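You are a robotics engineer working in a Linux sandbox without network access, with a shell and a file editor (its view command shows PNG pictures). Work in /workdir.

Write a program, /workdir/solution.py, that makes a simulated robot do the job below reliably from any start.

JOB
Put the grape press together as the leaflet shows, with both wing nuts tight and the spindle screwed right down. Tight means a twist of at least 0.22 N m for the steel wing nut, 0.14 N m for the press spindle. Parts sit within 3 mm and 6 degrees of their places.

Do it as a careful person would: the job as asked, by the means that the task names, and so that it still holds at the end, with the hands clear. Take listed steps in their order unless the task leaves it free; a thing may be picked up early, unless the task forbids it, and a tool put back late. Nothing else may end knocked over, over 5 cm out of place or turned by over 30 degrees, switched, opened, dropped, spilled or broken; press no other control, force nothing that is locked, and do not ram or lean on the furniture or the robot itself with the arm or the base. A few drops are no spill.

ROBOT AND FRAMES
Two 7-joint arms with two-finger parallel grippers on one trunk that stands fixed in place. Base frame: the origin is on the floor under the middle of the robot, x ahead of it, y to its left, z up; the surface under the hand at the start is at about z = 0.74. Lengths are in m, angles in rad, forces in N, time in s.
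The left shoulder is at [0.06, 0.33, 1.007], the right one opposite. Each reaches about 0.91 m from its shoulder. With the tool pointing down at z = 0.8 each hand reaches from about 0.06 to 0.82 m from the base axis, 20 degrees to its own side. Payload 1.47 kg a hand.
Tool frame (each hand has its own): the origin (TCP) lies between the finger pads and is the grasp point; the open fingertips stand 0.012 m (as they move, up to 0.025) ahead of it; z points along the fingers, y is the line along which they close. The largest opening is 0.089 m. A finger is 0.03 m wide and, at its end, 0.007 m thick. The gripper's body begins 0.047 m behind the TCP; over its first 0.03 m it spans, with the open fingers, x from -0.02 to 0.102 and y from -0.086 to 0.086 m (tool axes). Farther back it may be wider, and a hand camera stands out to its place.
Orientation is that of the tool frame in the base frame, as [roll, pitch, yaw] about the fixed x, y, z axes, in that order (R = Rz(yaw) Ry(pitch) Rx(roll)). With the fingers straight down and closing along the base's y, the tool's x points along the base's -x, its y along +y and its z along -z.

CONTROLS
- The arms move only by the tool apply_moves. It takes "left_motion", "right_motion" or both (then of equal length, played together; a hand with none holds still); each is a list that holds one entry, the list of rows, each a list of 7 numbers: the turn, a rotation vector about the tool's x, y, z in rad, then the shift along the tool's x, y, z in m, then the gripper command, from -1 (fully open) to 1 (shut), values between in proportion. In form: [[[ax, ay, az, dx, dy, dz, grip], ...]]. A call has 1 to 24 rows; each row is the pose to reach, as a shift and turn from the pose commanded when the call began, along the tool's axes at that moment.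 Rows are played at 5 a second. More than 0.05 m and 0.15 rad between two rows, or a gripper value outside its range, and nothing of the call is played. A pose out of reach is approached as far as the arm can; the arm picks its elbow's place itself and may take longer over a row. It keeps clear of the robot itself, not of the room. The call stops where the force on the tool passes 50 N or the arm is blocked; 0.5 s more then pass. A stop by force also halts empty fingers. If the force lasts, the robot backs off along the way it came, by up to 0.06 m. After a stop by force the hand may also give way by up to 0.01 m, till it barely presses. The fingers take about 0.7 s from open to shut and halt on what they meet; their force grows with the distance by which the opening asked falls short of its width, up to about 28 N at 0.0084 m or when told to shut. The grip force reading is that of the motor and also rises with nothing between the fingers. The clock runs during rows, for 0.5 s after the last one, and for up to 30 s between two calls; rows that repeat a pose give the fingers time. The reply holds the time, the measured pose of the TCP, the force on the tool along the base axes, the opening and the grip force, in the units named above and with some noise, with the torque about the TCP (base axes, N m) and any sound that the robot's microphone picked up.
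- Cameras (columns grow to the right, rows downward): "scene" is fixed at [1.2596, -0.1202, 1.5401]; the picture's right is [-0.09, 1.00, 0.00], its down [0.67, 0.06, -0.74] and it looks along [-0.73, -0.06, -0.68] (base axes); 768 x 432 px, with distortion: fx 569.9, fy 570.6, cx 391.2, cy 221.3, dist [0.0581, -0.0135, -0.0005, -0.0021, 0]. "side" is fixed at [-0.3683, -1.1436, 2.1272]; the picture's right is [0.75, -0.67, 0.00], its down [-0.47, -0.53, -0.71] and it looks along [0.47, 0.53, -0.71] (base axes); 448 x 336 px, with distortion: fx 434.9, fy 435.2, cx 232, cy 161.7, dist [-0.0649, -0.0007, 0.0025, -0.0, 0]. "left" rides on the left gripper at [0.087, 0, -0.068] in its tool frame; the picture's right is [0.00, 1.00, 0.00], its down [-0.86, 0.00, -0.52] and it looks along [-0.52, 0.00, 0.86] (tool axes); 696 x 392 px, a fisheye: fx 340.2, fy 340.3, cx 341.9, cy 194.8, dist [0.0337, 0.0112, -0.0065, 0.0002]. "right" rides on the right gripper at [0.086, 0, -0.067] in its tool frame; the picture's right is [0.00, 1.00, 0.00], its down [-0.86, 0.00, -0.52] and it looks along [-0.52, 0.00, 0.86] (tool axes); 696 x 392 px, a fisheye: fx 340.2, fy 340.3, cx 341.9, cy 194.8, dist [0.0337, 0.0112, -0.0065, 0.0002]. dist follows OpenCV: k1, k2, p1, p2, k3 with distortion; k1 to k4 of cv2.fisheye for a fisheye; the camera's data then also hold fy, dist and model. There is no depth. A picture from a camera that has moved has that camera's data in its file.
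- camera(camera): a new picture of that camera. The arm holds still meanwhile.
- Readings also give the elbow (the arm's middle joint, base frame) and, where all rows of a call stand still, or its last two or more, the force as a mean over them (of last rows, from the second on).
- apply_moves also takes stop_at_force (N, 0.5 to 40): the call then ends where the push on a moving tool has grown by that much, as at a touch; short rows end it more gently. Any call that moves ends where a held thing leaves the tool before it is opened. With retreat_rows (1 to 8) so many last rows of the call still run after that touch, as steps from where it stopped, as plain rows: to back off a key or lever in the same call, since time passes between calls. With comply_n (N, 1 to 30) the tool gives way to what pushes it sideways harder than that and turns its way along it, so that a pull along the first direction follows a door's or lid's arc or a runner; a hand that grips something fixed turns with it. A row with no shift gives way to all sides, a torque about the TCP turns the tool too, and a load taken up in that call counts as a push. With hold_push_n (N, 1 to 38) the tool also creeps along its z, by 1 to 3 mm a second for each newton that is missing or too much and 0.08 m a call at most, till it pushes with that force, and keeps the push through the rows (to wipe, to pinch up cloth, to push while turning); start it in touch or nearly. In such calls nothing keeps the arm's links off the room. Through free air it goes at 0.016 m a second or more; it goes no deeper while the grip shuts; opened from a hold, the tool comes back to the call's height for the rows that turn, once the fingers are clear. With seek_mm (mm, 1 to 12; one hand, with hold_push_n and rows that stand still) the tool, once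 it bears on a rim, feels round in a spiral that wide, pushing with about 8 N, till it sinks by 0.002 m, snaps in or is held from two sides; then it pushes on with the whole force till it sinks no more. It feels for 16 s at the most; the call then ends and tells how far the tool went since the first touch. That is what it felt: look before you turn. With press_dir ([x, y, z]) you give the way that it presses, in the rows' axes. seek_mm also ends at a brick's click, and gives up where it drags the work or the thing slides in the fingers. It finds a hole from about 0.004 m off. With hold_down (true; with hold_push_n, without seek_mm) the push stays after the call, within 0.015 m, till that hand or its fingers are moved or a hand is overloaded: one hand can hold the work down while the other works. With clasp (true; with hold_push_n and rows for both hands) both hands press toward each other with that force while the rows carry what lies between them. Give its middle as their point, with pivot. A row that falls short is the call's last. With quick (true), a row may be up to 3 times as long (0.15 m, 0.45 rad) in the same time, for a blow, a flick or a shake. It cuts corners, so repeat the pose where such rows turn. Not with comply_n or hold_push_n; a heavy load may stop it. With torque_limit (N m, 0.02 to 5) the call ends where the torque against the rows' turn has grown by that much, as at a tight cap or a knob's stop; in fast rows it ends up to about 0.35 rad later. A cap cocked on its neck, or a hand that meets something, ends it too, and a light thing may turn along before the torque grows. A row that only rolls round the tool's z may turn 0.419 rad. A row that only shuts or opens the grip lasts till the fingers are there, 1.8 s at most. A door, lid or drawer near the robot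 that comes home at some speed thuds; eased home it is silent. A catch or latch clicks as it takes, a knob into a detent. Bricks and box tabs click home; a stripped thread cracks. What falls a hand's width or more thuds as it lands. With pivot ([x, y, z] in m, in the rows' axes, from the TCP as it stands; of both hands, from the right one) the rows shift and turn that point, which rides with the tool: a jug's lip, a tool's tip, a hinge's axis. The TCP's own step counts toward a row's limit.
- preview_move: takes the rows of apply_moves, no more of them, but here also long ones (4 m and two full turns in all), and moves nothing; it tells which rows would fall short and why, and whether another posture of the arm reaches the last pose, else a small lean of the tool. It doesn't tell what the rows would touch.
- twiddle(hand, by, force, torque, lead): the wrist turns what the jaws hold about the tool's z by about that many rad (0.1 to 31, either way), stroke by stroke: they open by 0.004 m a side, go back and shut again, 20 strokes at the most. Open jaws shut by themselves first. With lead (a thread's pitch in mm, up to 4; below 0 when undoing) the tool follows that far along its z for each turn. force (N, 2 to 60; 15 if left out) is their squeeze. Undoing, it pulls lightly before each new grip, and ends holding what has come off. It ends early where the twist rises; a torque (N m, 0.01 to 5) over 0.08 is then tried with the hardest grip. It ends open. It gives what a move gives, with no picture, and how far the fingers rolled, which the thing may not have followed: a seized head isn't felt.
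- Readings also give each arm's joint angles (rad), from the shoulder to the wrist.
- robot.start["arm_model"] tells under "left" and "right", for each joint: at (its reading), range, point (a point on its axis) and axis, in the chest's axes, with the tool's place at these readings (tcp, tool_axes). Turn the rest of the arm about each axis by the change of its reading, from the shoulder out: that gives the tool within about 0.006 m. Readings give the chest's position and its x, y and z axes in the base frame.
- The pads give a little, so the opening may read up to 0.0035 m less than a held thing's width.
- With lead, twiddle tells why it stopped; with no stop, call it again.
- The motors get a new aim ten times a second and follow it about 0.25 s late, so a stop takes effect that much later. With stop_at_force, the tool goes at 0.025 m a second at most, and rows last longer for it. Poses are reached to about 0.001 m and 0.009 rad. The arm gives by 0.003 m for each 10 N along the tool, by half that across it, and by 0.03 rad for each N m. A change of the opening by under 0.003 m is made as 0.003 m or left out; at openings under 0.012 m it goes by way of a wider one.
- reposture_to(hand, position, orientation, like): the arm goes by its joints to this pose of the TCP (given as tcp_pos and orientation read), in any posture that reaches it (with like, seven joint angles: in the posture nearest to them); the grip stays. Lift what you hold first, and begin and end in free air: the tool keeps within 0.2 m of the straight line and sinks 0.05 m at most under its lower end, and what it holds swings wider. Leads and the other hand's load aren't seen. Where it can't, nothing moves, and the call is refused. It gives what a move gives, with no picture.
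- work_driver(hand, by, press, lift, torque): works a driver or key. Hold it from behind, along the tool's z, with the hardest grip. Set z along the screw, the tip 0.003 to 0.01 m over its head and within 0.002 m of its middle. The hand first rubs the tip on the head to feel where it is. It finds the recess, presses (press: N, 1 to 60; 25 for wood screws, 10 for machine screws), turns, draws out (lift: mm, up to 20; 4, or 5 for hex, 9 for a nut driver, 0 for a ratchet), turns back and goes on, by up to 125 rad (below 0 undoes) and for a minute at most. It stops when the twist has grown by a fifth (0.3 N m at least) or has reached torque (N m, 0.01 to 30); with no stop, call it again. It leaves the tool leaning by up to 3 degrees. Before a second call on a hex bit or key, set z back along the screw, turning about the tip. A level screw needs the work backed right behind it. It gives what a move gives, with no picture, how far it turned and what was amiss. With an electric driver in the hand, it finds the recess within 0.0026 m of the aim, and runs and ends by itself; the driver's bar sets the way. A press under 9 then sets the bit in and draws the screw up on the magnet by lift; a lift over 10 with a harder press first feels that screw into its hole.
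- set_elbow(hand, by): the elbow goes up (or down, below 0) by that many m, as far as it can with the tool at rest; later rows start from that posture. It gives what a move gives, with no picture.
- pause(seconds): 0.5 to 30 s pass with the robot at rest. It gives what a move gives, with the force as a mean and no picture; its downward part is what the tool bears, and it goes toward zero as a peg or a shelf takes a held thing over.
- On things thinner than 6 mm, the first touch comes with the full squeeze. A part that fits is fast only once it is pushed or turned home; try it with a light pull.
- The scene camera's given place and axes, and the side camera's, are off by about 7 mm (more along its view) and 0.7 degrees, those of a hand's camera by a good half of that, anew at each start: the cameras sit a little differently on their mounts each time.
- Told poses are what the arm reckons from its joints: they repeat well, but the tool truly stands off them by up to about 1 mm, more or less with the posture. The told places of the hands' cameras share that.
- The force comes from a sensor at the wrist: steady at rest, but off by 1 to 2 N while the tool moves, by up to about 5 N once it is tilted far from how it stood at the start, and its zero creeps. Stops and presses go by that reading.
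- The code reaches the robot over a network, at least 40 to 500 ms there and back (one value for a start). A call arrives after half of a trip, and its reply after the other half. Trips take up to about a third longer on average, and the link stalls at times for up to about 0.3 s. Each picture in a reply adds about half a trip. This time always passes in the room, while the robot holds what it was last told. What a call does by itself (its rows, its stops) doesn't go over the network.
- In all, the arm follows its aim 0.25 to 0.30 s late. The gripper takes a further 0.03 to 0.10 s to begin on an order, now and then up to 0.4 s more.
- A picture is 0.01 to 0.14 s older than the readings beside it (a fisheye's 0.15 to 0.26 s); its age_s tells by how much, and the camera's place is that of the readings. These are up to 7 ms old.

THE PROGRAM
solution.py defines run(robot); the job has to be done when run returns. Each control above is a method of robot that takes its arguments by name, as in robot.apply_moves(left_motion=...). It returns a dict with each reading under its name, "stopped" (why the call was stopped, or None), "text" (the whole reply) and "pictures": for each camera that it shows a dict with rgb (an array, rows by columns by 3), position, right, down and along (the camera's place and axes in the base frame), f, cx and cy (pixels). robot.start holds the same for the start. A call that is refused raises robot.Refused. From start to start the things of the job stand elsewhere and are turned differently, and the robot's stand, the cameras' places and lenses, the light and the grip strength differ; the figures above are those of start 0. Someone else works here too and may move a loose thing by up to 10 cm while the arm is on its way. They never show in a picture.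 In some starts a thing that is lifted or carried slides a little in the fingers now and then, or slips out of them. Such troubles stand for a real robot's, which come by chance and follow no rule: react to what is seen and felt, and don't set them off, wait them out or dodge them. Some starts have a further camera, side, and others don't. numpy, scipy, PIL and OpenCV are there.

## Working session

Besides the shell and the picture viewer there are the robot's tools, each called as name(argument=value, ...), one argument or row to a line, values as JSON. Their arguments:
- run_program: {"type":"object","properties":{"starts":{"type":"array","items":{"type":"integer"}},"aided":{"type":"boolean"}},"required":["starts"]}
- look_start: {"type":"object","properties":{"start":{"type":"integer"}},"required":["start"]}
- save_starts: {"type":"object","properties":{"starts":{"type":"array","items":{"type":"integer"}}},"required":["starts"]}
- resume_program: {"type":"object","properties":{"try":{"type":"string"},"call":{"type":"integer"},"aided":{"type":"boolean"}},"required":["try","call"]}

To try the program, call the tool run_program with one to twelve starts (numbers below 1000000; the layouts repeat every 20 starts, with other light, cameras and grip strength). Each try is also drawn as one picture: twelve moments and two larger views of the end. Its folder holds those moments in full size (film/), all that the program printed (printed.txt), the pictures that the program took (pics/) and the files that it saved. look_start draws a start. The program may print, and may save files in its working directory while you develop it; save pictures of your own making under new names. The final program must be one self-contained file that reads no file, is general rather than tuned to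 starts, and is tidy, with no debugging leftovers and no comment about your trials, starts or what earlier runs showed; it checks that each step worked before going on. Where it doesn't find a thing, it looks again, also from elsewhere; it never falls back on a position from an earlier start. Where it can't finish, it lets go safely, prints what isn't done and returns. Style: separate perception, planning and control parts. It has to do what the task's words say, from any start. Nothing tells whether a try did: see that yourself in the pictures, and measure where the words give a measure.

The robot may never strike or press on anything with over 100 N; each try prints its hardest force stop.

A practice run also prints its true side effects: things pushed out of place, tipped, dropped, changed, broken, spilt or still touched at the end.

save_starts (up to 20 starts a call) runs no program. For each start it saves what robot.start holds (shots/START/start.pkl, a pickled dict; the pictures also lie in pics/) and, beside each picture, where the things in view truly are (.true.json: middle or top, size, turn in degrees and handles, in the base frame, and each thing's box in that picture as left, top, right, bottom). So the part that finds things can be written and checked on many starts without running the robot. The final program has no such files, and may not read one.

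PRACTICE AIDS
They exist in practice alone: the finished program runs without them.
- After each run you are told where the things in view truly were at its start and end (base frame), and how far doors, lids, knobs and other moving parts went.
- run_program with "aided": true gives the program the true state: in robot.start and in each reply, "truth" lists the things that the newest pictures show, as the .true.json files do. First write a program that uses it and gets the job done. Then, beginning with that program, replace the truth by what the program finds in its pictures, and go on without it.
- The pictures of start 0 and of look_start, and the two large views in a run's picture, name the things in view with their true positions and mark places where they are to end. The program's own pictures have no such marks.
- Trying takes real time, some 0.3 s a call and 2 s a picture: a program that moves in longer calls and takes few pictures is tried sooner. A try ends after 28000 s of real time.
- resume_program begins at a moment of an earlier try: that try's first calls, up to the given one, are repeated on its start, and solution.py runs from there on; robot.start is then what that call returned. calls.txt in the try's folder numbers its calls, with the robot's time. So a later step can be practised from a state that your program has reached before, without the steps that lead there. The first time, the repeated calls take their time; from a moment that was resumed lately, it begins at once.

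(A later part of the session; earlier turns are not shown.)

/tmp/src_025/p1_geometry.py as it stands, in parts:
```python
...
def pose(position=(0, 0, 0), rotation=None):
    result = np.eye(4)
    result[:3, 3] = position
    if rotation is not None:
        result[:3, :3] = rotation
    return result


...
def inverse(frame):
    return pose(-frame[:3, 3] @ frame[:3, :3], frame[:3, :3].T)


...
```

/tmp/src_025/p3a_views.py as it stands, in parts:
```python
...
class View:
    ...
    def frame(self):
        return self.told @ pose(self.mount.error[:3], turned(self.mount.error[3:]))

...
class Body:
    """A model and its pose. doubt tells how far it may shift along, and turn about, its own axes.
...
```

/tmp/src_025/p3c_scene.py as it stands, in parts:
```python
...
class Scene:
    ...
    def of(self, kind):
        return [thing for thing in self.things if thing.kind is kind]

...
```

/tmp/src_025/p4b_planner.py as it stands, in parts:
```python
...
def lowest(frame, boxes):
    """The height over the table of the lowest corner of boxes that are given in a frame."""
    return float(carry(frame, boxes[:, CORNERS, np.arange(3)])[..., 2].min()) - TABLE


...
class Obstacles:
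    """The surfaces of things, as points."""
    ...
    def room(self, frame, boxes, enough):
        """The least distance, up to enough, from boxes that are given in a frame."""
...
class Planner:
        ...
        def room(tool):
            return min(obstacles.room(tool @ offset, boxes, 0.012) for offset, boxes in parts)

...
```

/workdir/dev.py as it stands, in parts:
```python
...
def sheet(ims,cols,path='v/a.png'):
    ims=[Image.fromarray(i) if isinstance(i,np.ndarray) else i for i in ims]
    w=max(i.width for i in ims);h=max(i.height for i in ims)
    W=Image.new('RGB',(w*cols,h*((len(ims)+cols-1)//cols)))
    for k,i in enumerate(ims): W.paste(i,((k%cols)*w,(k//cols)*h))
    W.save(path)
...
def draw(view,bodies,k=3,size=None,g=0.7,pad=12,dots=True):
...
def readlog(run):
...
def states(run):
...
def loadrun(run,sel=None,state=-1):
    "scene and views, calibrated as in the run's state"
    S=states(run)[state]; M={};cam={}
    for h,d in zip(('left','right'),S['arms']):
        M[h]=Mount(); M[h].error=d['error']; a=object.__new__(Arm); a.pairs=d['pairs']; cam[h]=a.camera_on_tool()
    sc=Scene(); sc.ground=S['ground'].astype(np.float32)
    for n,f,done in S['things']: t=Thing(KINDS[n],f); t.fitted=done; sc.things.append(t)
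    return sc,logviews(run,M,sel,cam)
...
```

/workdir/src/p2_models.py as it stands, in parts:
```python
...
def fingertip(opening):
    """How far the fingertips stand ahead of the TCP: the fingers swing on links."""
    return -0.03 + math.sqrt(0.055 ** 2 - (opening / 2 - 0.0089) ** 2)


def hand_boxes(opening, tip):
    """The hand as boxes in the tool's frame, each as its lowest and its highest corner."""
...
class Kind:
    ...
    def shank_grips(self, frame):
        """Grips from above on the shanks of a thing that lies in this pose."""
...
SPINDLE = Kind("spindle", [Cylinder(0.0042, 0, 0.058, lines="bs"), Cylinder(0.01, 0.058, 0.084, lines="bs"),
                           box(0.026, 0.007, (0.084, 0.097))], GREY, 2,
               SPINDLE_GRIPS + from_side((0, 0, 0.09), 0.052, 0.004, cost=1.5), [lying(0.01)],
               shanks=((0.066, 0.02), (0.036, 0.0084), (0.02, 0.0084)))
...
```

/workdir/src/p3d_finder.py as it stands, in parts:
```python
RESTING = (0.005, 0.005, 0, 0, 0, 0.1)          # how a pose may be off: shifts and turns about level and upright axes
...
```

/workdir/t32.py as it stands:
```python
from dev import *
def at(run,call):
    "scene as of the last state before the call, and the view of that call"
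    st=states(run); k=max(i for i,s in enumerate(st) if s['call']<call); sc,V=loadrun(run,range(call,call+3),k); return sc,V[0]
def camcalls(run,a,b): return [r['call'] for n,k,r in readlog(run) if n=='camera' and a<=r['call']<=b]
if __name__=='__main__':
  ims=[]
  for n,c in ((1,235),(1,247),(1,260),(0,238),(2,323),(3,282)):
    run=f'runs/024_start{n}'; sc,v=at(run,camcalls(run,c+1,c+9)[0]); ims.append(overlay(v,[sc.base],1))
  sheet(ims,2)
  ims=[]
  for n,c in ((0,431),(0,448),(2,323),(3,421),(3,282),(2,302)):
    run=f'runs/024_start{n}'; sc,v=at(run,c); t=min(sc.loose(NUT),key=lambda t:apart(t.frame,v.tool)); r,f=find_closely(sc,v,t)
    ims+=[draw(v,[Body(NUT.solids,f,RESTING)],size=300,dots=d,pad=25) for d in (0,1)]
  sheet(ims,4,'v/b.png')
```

```bash
cd /workdir; for s in 16 17 18 19; do echo == $s; grep -E "stock spindle" runs/026_start$s/notes.txt|head -2; awk '/located spindle/{f=1} f' runs/026_start$s/notes.txt | grep -v TROUBLE | cut -c1-150 | head -$([ $s = 19 ] && echo 70 || echo 24); done
```

```text
== 16
  stock spindle 0.53 [ 0.716 -0.573  0.753] -0.03 [ 0.018  0.999 -0.037]
  located spindle 0.55 [ 0.716 -0.573  0.752] up [ 0.015  1.    -0.024] was [ 0.716 -0.573  0.753] t 327.4
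  take spindle right grip False cost 9.1 rating 0.70 moved [0. 0. 0.] t 345.9 j3 -0.5 call 116
  [117] apply_moves stopped in row 10 (right hand): the force on the tool changed by as mu 
    pinch gap 0.0040 width 0.0288 [-0.3  0.3  0.7]
  located spindle 0.52 [ 0.715 -0.573  0.752] up [ 0.136  0.99  -0.031] was [ 0.716 -0.573  0.752] t 367.1
  take spindle right grip False cost 9.6 rating 0.59 moved [0. 0. 0.] t 382.1 j3 -0.0 call 126
  [127] apply_moves stopped in row 10 (right hand): the force on the tool changed by as mu 
    pinch gap 0.0045 width 0.0288 [-0.3  0.4  0.6]
  located spindle 0.53 [ 0.718 -0.573  0.75 ] up [-0.  1. -0.] was [ 0.715 -0.573  0.752] t 408.8
  take spindle right grip False cost 11.0 rating 0.70 moved [0. 0. 0.] t 429.6 j3 -0.6 call 138
  [139] apply_moves stopped in row 10 (right hand): the force on the tool changed by as mu 
    pinch gap 0.0046 width 0.0288 [ 0.  -0.1  0.9]
  located spindle 0.54 [ 0.716 -0.573  0.751] up [ 0.202  0.979 -0.014] was [ 0.718 -0.573  0.75 ] t 450.6
  take spindle right grip False cost 11.5 rating 0.56 moved [0. 0. 0.] t 464.8 j3 -0.1 call 148
  [149] apply_moves stopped in row 10 (right hand): the force on the tool changed by as mu 
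    pinch gap 0.0044 width 0.0288 [ 0.1 -0.1  0.8]
  located spindle 0.53 [ 0.718 -0.573  0.751] up [-0.065  0.998 -0.013] was [ 0.716 -0.573  0.751] t 491.5
  take spindle right grip False cost 17.0 rating 0.69 moved [0. 0. 0.] t 512.1 j3 -0.6 call 160
  [161] apply_moves stopped in row 10 (right hand): the force on the tool changed by as mu 
    pinch gap 0.0043 width 0.0292 [0.2 0.  0.9]
  located spindle 0.54 [ 0.716 -0.573  0.752] up [ 0.139  0.99  -0.029] was [ 0.718 -0.573  0.751] t 533.2
  take spindle right grip False cost 17.6 rating 0.59 moved [0. 0. 0.] t 548.2 j3 -0.2 call 170
  [171] apply_moves stopped in row 10 (right hand): the force on the tool changed by as mu 
    pinch gap 0.0048 width 0.0288 [-0.2  0.   0.8]
== 17
  stock spindle 0.39 [ 0.613 -0.572  0.741] -2.16 [0.211 0.96  0.187]
  located spindle 0.38 [ 0.614 -0.571  0.746] up [0.324 0.942 0.087] was [ 0.613 -0.572  0.741] t 299.3
  take spindle right grip False cost 8.5 rating 0.52 moved [0. 0. 0.] t 313.0 j3 0.1 call 110
    pinch gap 0.0005 width 0.0000 [ 0.8  -0.2   5.66]
  located spindle 0.36 [ 0.613 -0.572  0.747] up [0.242 0.967 0.084] was [ 0.614 -0.571  0.746] t 337.5
  take spindle right grip False cost 9.6 rating 0.52 moved [0. 0. 0.] t 352.2 j3 -0.1 call 122
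    pinch gap 0.0000 width 0.0088 [ 0.18 -0.32  0.25]
    in hand 0.66 [ 1.896  0.311 -6.896] [0.001 0.204 0.011]
    in hand 0.79 [-2.106  0.047 -9.175] [0.002 0.326 0.002]
  [130] apply_moves stopped in row 1 (right hand): the force on the tool changed by as muc 
    set down gap 0.0467 [-0.7  0.2 -0.1]
  located spindle 0.36 [ 0.625 -0.484  0.839] up [ 0.005  0.003 -1.   ] was [ 0.63  -0.442  0.75 ] t 391.3
  located spindle 0.36 [ 0.625 -0.484  0.838] up [ 0.007  0.006 -1.   ] was [ 0.625 -0.484  0.839] t 420.7
  located spindle 0.36 [ 0.626 -0.483  0.839] up [ 0.008  0.013 -1.   ] was [ 0.625 -0.484  0.838] t 448.9
  located spindle 0.36 [ 0.625 -0.483  0.839] up [ 0.009  0.004 -1.   ] was [ 0.626 -0.483  0.839] t 477.0
  located spindle 0.35 [ 0.625 -0.483  0.839] up [ 0.006  0.005 -1.   ] was [ 0.625 -0.483  0.839] t 505.5
  located spindle 0.36 [ 0.625 -0.483  0.838] up [ 0.009  0.007 -1.   ] was [ 0.625 -0.483  0.839] t 534.3
  located spindle 0.36 [ 0.625 -0.484  0.84 ] up [ 0.002 -0.006 -1.   ] was [ 0.625 -0.483  0.838] t 563.5
  located spindle 0.36 [ 0.625 -0.484  0.838] up [ 0.006  0.001 -1.   ] was [ 0.625 -0.484  0.84 ] t 592.8
  located spindle 0.35 [ 0.626 -0.483  0.84 ] up [ 0.008  0.005 -1.   ] was [ 0.625 -0.484  0.838] t 621.5
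  located spindle 0.36 [ 0.625 -0.483  0.838] up [ 0.003  0.009 -1.   ] was [ 0.626 -0.483  0.84 ] t 650.6
  located spindle 0.37 [ 0.625 -0.484  0.838] up [ 0.008  0.006 -1.   ] was [ 0.625 -0.483  0.838] t 679.1
  located spindle 0.36 [ 0.625 -0.484  0.839] up [ 0.007 -0.002 -1.   ] was [ 0.625 -0.484  0.838] t 707.8
  located spindle 0.36 [ 0.625 -0.484  0.839] up [ 0.008  0.005 -1.   ] was [ 0.625 -0.484  0.839] t 736.7
== 18
  stock spindle 0.51 [ 0.55  -0.375  0.75 ] -1.44 [ 0.  1. -0.]
  located spindle 0.51 [ 0.55  -0.375  0.749] up [ 0.022  1.    -0.008] was [ 0.55  -0.375  0.75 ] t 294.6
  take spindle right grip False cost 7.1 rating 0.54 moved [0. 0. 0.] t 310.6 j3 0.4 call 107
    pinch gap -0.0001 width 0.0199 [0.01 0.12 0.25]
    in hand 0.85 [-2.055  0.458 -3.142] [0.    0.041 0.007]
    in hand 0.83 [-2.113  0.946 -2.002] [0.    0.029 0.014]
  [114] apply_moves stopped in row 8 (right hand): the force on the tool changed by as muc 
    set down gap 0.0000 [-0.4 -0.1 -0.4]
  located spindle 0.49 [ 0.485 -0.053  0.75 ] up [ 0.204 -0.979  0.001] was [ 0.484 -0.056  0.75 ] t 346.7
  take spindle right grip False cost 7.1 rating 0.58 moved [0. 0. 0.] t 363.6 j3 0.4 call 124
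    pinch gap -0.0002 width 0.0199 [-0.37  0.09  0.25]
    in hand 0.78 [ 0.088  0.618 -3.798] [0.    0.053 0.009]
    in hand 0.78 [ 0.318  0.466 -4.826] [0.    0.063 0.007]
  [131] apply_moves stopped in row 8 (right hand): the force on the tool changed by as muc 
    set down gap 0.0028 [0.5 0.  0.1]
  located spindle 0.48 [ 0.483 -0.055  0.752] up [-0.077 -0.997 -0.028] was [ 0.484 -0.056  0.75 ] t 398.3
  take spindle right grip False cost 7.1 rating 0.60 moved [0. 0. 0.] t 415.6 j3 0.2 call 141
    pinch gap -0.0004 width 0.0196 [-0.32  0.2   0.33]
    in hand 0.83 [-3.034  0.819  1.53 ] [0.    0.01  0.012]
    in hand 0.85 [-3.047  0.846  2.246] [ 0.    -0.     0.013]
    set down gap 0.0004 [ 0.  -0.2 -0.7]
  located spindle 0.48 [ 0.486 -0.054  0.745] up [ 0.058 -0.997  0.049] was [ 0.484 -0.056  0.75 ] t 449.9
  take spindle right grip False cost 7.2 rating 0.55 moved [0. 0. 0.] t 465.4 j3 0.1 call 158
    pinch gap -0.0004 width 0.0199 [-0.04  0.16  0.36]
    in hand 0.79 [-0.199 -0.546  7.223] [-0.     0.006 -0.008]
== 19
  stock spindle 0.46 [ 0.448 -0.525  0.748] 2.02 [0.169 0.985 0.036]
  located spindle 0.52 [ 0.448 -0.523  0.741] up [0.207 0.967 0.148] was [ 0.448 -0.525  0.748] t 287.1
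  take spindle right grip False cost 8.4 rating 0.57 moved [0. 0. 0.] t 305.4 j3 0.0 call 109
  [110] apply_moves stopped in row 7 (right hand): the force on the tool changed by as muc 
    pinch gap 0.0103 width 0.0297 [ 0.4 -0.4 -0.5]
  located spindle 0.52 [ 0.448 -0.523  0.741] up [0.216 0.967 0.133] was [ 0.448 -0.523  0.741] t 324.1
  take spindle right grip False cost 8.6 rating 0.63 moved [0. 0. 0.] t 337.9 j3 0.0 call 119
  [120] apply_moves stopped in row 7 (right hand): the force on the tool changed by as muc 
    pinch gap 0.0112 width 0.0287 [ 0.4 -0.4  0.2]
  located spindle 0.52 [ 0.449 -0.523  0.741] up [0.206 0.969 0.138] was [ 0.448 -0.523  0.741] t 361.1
  take spindle right grip False cost 8.1 rating 0.63 moved [0. 0. 0.] t 375.3 j3 -0.2 call 130
    pinch gap -0.0001 width 0.0112 [0.06 0.07 0.1 ]
    in hand 0.59 [-0.919 -0.722 -0.589] [-0.002 -0.178  0.02 ]
  [135] apply_moves stopped in row 1 (right hand): the held thing left the tool; the comma 
  located spindle 0.50 [ 0.435 -0.528  0.746] up [0.091 0.995 0.045] was [ 0.448 -0.524  0.774] t 405.1
  take spindle right grip False cost 7.1 rating 0.63 moved [0. 0. 0.] t 423.3 j3 -0.3 call 146
    pinch gap -0.0000 width 0.0195 [0.19 0.39 0.37]
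    in hand 0.78 [-1.384 -0.569 -1.629] [ 0.    -0.022  0.009]
    in hand 0.70 [-1.093  0.446  0.587] [-0.     0.017 -0.007]
    set down gap 0.0020 [-1.2  0.   2.9]
  located spindle 0.54 [ 0.71  -0.142  0.749] up [0.11  0.994 0.006] was [ 0.71  -0.142  0.75 ] t 457.2
  take spindle right grip False cost 7.1 rating 0.60 moved [0. 0. 0.] t 473.9 j3 0.2 call 163
    pinch gap 0.0001 width 0.0195 [0.01 0.13 0.14]
    in hand 0.77 [-3.688  0.418  0.836] [-0.     0.024  0.006]
    in hand 0.78 [-3.444  0.428  1.285] [-0.     0.027  0.007]
    set down gap 0.0006 [ 0.2  0.3 -1.2]
  located spindle 0.53 [ 0.71  -0.138  0.751] up [ 0.158  0.987 -0.001] was [ 0.71  -0.142  0.75 ] t 509.6
  take spindle right grip False cost 7.4 rating 0.59 moved [0. 0. 0.] t 527.0 j3 0.2 call 181
    pinch gap 0.0000 width 0.0201 [0.22 0.07 0.18]
    in hand 0.76 [-0.367  0.1    9.51 ] [-0.    -0.073  0.001]
    in hand 0.74 [-2.681  0.056  0.773] [0.    0.039 0.001]
    set down gap -0.0001 [ 0.2  0.4 -0.8]
  located spindle 0.53 [ 0.709 -0.138  0.75 ] up [-0.097  0.995  0.002] was [ 0.71  -0.142  0.75 ] t 564.9
  take spindle right grip False cost 7.1 rating 0.57 moved [0. 0. 0.] t 581.3 j3 0.1 call 199
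    pinch gap 0.0004 width 0.0195 [ 0.25 -0.01  0.41]
    in hand 0.77 [ 0.526 -0.324 -3.569] [-0.     0.057 -0.005]
    in hand 0.80 [ 0.722 -0.26  -4.059] [-0.     0.062 -0.004]
  [206] apply_moves stopped in row 8 (right hand): the force on the tool changed by as muc 
    set down gap 0.0028 [0.6 0.  0.2]
  located spindle 0.53 [ 0.712 -0.142  0.75 ] up [-0.  1.  0.] was [ 0.71  -0.142  0.75 ] t 618.6
  take spindle right grip 0 cost 2.8 rating 0.64 moved [0. 0. 0.] t 629.7 j3 0.5 call 217
    pinch gap 0.0000 width 0.0201 [ 0.79 -0.89  0.83]
    in hand 0.88 [-0.796 -0.098  1.511] [ 0.    -0.006 -0.003]
    in hand 0.85 [-0.962 -0.073  1.852] [-0.    -0.006 -0.004]
    base 0.90 [ 0.647  0.012 -0.058]
    lowered gap -0.0004 [ 0.5 -0.5 -1.4]
    seated? 0.45 [ 0.871  0.762 31.57 ] [0.001 0.004 2.294]
  carrier base 0.61 [-0.368 -0.146  0.   ]
  located spindle 0.56 [ 0.576 -0.053  0.855] up [-0.003  0.027  1.   ] was [ 0.575 -0.051  0.857] t 670.8
    seated? 0.54 [ 0.299 -1.316 11.319] [-0.001  0.014  3.077]
    seated? 0.65 [-0.73   0.032  7.31 ] [ 0.006 -0.006 -0.02 ]
  carrier base 0.62 [-0.072 -0.097  0.   ]
  located spindle 0.55 [ 0.577 -0.053  0.855] up [ 0.012 -0.029  1.   ] was [ 0.575 -0.05   0.851] t 716.7
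    seated? 0.53 [ 1.011 -0.003 11.243] [ 0.    -0.007 -0.008]
    seated? 0.67 [-0.453 -0.221  8.476] [-0.003 -0.003 -0.009]
    stroke 0 h 0.0085 w 0.0139 [0.3 0.4 2.3] [ 0.01 -0.01  0.03] j7 1.23 True
    stroke 1 h 0.0082 w 0.0139 [ 1.3 -1.6  2.6] [ 0.06 -0.02 -0.01] j7 1.13 True
    stroke 2 h 0.0070 w 0.0139 [ 1.7 -2.2  2.1] [0.07 0.01 0.01] j7 1.10 True
    stroke 3 h 0.0058 w 0.0139 [ 0.6 -0.9  0.5] [ 0.1   0.05 -0.01] j7 1.10 True
    stroke 4 h 0.0045 w 0.0139 [ 0.9 -1.9 -0.1] [ 0.04 -0.01  0.03] j7 1.10 True
    stroke 5 h 0.0033 w 0.0139 [ 0.5 -0.2  0.2] [0.03 0.07 0.02] j7 1.10 True
    stroke 6 h 0.0020 w 0.0139 [0.  0.  0.7] [-0.02  0.01 -0.03] j7 1.10 True
    stroke 7 h 0.0008 w 0.0139 [ 0.3 -0.1 -0.1] [-0.06  0.04  0.01] j7 1.10 True
  [309] apply_moves stopped in row 20 (right hand): the torque grew by the amount asked; t 
    stroke 8 h 0.0000 w 0.0139 [0.8 0.7 0.7] [-0.05  0.02 -0.15] j7 0.29 False
      twist -0.13 j7 0.29 w 0.0139
      twist 0.18 j7 0.37 w 0.0139
      twist 0.19 j7 0.40 w 0.0139
      twist 0.21 j7 0.43 w 0.0139
    seated? 0.66 [-0.011 -0.892  0.294] [-0.004 -0.001  0.148]
```

```bash
cd /workdir; cat > t42.py <<'EOF'
"closeups of the spindle at the k-th locate: t42.py run:call ..."
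from t32 import *
def spindle_at(run,call):
    st=states(run); k=min(i for i,s in enumerate(st) if s['call']>=call); c=st[k]['call']
    cams=camcalls(run,c-14,c)[-3:]+camcalls(run,c+1,c+8)[:1]
    sc,V=loadrun(run,cams,k); return sc,V
if __name__=='__main__':
  ims=[]
  for a in sys.argv[1:]:
    run,call=a.split(':'); run='runs/'+run; sc,V=spindle_at(run,int(call)); t=sc.of(SPINDLE)[0]; print(a,[v.call for v in V],t.frame[:3].round(3).tolist())
    for d in (0,1): ims+=[draw(v,[Body(SPINDLE.solids,t.frame,RESTING)],size=380,dots=d,pad=18) for v in V]
  sheet(ims,4)
EOF
python3 t42.py 026_start16:112 026_start17:106
```

```text
026_start16:112 [109, 111, 113, 116] [[1.0, -0.016, -0.027, 0.716], [-0.027, -0.023, -0.999, -0.573], [0.015, 1.0, -0.024, 0.752]]
026_start17:106 [104, 106, 108, 110] [[-0.506, 0.251, -0.825, 0.614], [-0.799, 0.223, 0.558, -0.571], [0.324, 0.942, 0.087, 0.746]]
```

View /workdir/v/a.png

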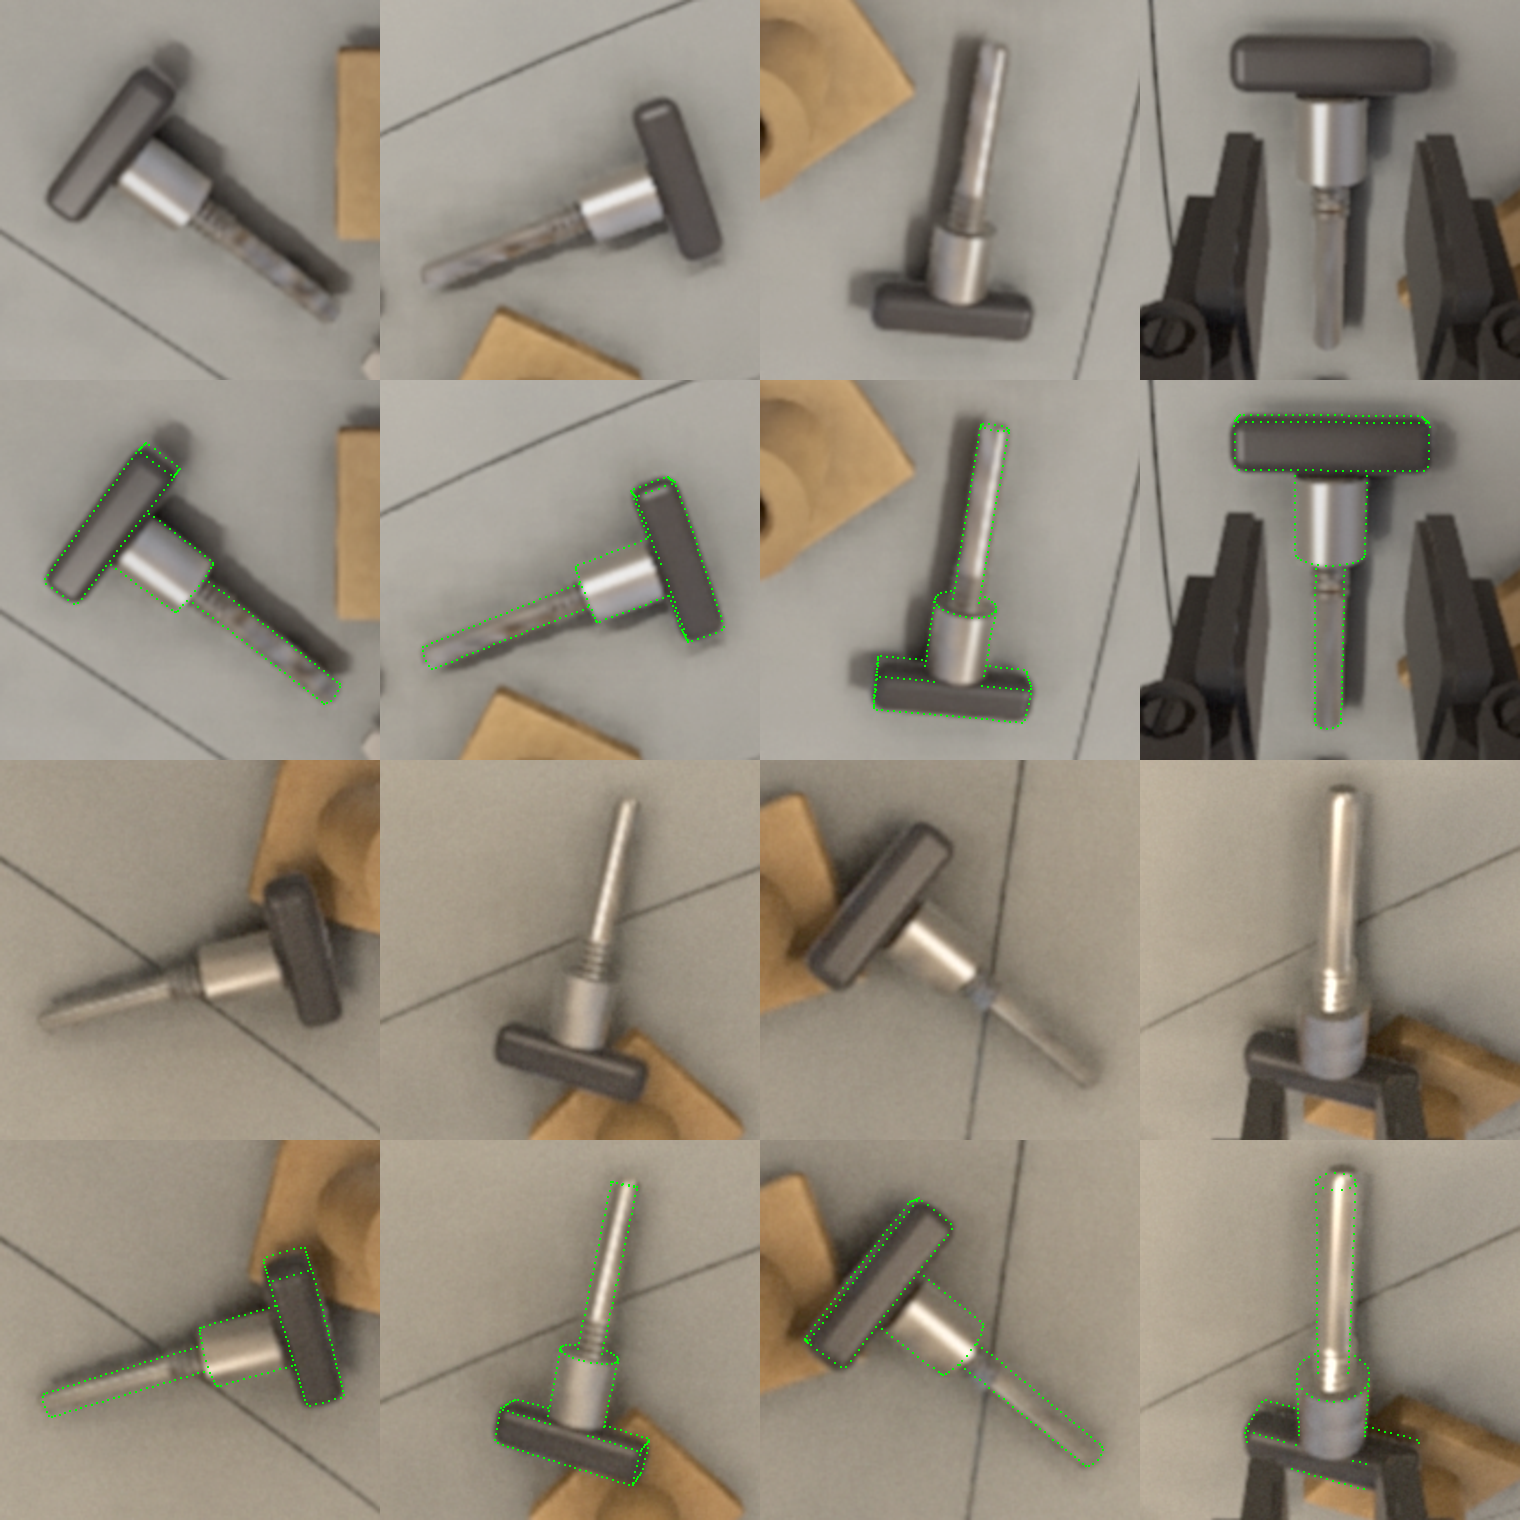

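```bash
cd /workdir; cat > t43.py <<'EOF'
from t42 import *
for a in sys.argv[1:]:
    run,call,c2=a.split(':'); run='runs/'+run; sc,V=spindle_at(run,int(call)); t=sc.of(SPINDLE)[0]
    L={r['call']:(n,k,r) for n,k,r in readlog(run)}
    v=V[-1]; r=L[int(c2)][2]; h=v.side
    bias=(v.tool-v.reading)[:3,3]
    T=pose(np.array(r[h+'_tcp_pos'])+bias,Rotation.from_euler('xyz',r[h+'_orientation']).as_matrix()); w=r[h+'_width']
    print(a,'tool in thing',(inverse(t.frame)@T)[:3].round(4).tolist(),'w',w); print('  ',r['stopped'],r[h+'_wrist_force'],r[h+'_ft_torque'],{k:x for k,x in r.items() if 'stop' in k or 'sound' in k})
    B=hand_boxes(w,fingertip(w)); print('   lowest',[round(lowest(T,B[[i]]),4) for i in range(len(B))])
    for th in sc.things:
        o=Obstacles([th]); d=[round(o.room(T,B[[i]],.01),4) for i in range(len(B))]
        if min(d)<.01: print('  ',th.kind.name,d)
EOF
python3 t43.py 026_start16:112:117 026_start16:123:127 026_start19:105:110 026_start17:106:112
```

```text
026_start16:112:117 tool in thing [[0.0045, -0.9999, -0.0162, 0.0003], [0.3725, 0.0167, -0.9279, 0.0275], [0.928, -0.0019, 0.3725, 0.0665]] w 0.0288
   stopped in row 10 (right hand): the force on the tool changed by as much as was asked; the commanded pose now lies on the row's line, as far along as the tool got [-0.3, 0.3, 0.7] [0.0, -0.04, 0.03] {'stopped': "stopped in row 10 (right hand): the force on the tool changed by as much as was asked; the commanded pose now lies on the row's line, as far along as the tool got", 'stopped in row 10 (right hand)': "the force on the tool changed by as much as was asked; the commanded pose now lies on the row's line, as far along as the tool got"}
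   lowest [0.0091, 0.0196, 0.0409, 0.0683, 0.0091, 0.0195, 0.0408, 0.0682, 0.0745, 0.0894, 0.0963, 0.1323, 0.1196, 0.1712]
   stand [0.01, 0.01, 0.01, 0.0094, 0.01, 0.01, 0.01, 0.01, 0.0045, 0.01, 0.01, 0.01, 0.01, 0.01]
   spindle [0.0011, 0.0078, 0.01, 0.01, 0.0005, 0.0074, 0.01, 0.01, 0.01, 0.01, 0.01, 0.01, 0.01, 0.01]
026_start16:123:127 tool in thing [[-0.0476, 0.9909, -0.1262, 0.0036], [-0.3727, -0.1348, -0.9181, 0.028], [-0.9267, 0.0034, 0.3757, 0.0664]] w 0.0288
   stopped in row 10 (right hand): the force on the tool changed by as much as was asked; the commanded pose now lies on the row's line, as far along as the tool got [-0.3, 0.4, 0.6] [-0.02, -0.04, 0.02] {'stopped': "stopped in row 10 (right hand): the force on the tool changed by as much as was asked; the commanded pose now lies on the row's line, as far along as the tool got", 'stopped in row 10 (right hand)': "the force on the tool changed by as much as was asked; the commanded pose now lies on the row's line, as far along as the tool got"}
   lowest [0.0097, 0.0201, 0.0415, 0.0689, 0.0096, 0.02, 0.0414, 0.0688, 0.0751, 0.0901, 0.1159, 0.0912, 0.0555, 0.1721]
   stand [0.01, 0.01, 0.01, 0.01, 0.01, 0.01, 0.01, 0.0097, 0.0043, 0.01, 0.01, 0.01, 0.01, 0.01]
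   spindle [-0.0009, 0.0076, 0.01, 0.01, 0.0036, 0.0078, 0.01, 0.01, 0.01, 0.01, 0.01, 0.01, 0.01, 0.01]
026_start19:105:110 tool in thing [[-0.0448, 0.9779, -0.2043, 0.0064], [-0.1941, -0.2092, -0.9584, 0.033], [-0.9799, -0.0033, 0.1992, 0.0714]] w 0.0297
   stopped in row 7 (right hand): the force on the tool changed by as much as was asked; the commanded pose now lies on the row's line, as far along as the tool got [0.4, -0.4, -0.5] [0.03, 0.05, 0.04] {'stopped': "stopped in row 7 (right hand): the force on the tool changed by as much as was asked; the commanded pose now lies on the row's line, as far along as the tool got", 'stopped in row 7 (right hand)': "the force on the tool changed by as much as was asked; the commanded pose now lies on the row's line, as far along as the tool got"}
   lowest [0.016, 0.0264, 0.0478, 0.0752, 0.016, 0.0264, 0.0478, 0.0753, 0.0816, 0.0967, 0.1223, 0.0981, 0.0624, 0.1789]
   spindle [-0.0, 0.01, 0.01, 0.01, 0.0069, 0.01, 0.01, 0.01, 0.01, 0.01, 0.01, 0.01, 0.01, 0.01]
026_start17:106:112 tool in thing [[-0.0827, 0.9472, -0.3098, 0.0088], [-0.2398, -0.3206, -0.9164, 0.029], [-0.9673, -0.0015, 0.2536, 0.0365]] w 0.0
   None [1.0, -0.1, 8.5] [0.08, -0.07, -0.03] {'stopped': None}
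   lowest [0.0116, 0.0221, 0.0436, 0.071, 0.0116, 0.022, 0.0435, 0.0708, 0.0768, 0.092, 0.1176, 0.0938, 0.0582, 0.1744]
   spindle [0.0004, 0.0096, 0.01, 0.01, -0.0003, 0.0095, 0.01, 0.01, 0.01, 0.01, 0.01, 0.01, 0.01, 0.01]
```

```bash
cd /workdir; python3 - <<'EOF'
from t42 import *
run='runs/026_start17'
for n,k,r in readlog(run):
    if 108<=r['call']<=114 and 'right_tcp_pos' in r: print(r['call'],n,r['right_tcp_pos'],r['right_orientation'],r['right_width'],r['right_wrist_force'],r['stopped'])
sc,V=spindle_at(run,106); t=sc.of(SPINDLE)[0]
for g in SPINDLE.shank_grips(t.frame): T=t.frame@g.tool; print(g.width,g.cost,T[:3,3],round(lowest(T,hand_boxes(g.width,fingertip(g.width))[:1]),4), Obstacles([t]).room(T,hand_boxes(g.opening,fingertip(g.width)),.01))
print(V[-1].tool[:3,3],V[-1].reading[:3,3])
EOF
```

```text
109 apply_moves [0.583, -0.5496, 0.8225] [-3.131, 0.349, -0.59] 0.018 [0.2, -0.6, 0.1] None
111 apply_moves [0.5827, -0.5503, 0.7734] [3.135, 0.354, -0.597] 0.018 [0.2, -0.3, 0.2] None
112 apply_moves [0.5856, -0.5508, 0.7798] [3.136, 0.344, -0.595] 0.0 [1.0, -0.1, 8.5] None
113 apply_moves [0.5854, -0.5509, 0.7799] [3.136, 0.344, -0.595] 0.0201 [-0.1, -0.9, 0.2] None
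114 apply_moves [0.5827, -0.5505, 0.8011] [3.134, 0.351, -0.597] 0.0201 [-0.1, -0.2, 0.3] None
0.02 0.0 [ 0.5592 -0.5337  0.772 ] 0.007 0.0017826073823412752
0.02 0.7 [ 0.5587 -0.5334  0.7757] 0.0071 -0.002128987319977335
0.02 0.7 [ 0.5598 -0.5341  0.7757] 0.0071 0.004489349556994107
0.02 0.0 [ 0.5592 -0.5337  0.772 ] 0.007 0.0017826073823412752
0.02 0.7 [ 0.5598 -0.5341  0.7757] 0.0071 0.004489349556994107
0.02 0.7 [ 0.5587 -0.5334  0.7757] 0.0071 -0.002128987319977335
0.0084 1.0 [ 0.584  -0.5505  0.7692] 0.0044 0.004729072701897902
0.0084 1.7 [ 0.5834 -0.5501  0.7729] 0.0045 -0.00033821240111078094
0.0084 1.7 [ 0.5846 -0.5509  0.7729] 0.0045 0.004729072701897943
0.0084 1.0 [ 0.584  -0.5505  0.7692] 0.0044 0.004729072701897902
0.0084 1.7 [ 0.5846 -0.5509  0.7729] 0.0045 0.004729072701897943
0.0084 1.7 [ 0.5834 -0.5501  0.7729] 0.0045 -0.00033821240111078094
0.0084 2.0 [ 0.5972 -0.5594  0.7678] 0.003 0.004729072701897943
0.0084 2.7 [ 0.5966 -0.559   0.7715] 0.0031 0.004729072701897943
0.0084 2.7 [ 0.5978 -0.5598  0.7715] 0.0031 0.004729072701897916
0.0084 2.0 [ 0.5972 -0.5594  0.7678] 0.003 0.004729072701897943
0.0084 2.7 [ 0.5978 -0.5598  0.7715] 0.0031 0.004729072701897916
0.0084 2.7 [ 0.5966 -0.559   0.7715] 0.0031 0.004729072701897943
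[ 0.5838 -0.5495  0.8222] [ 0.583  -0.5496  0.8225]
```

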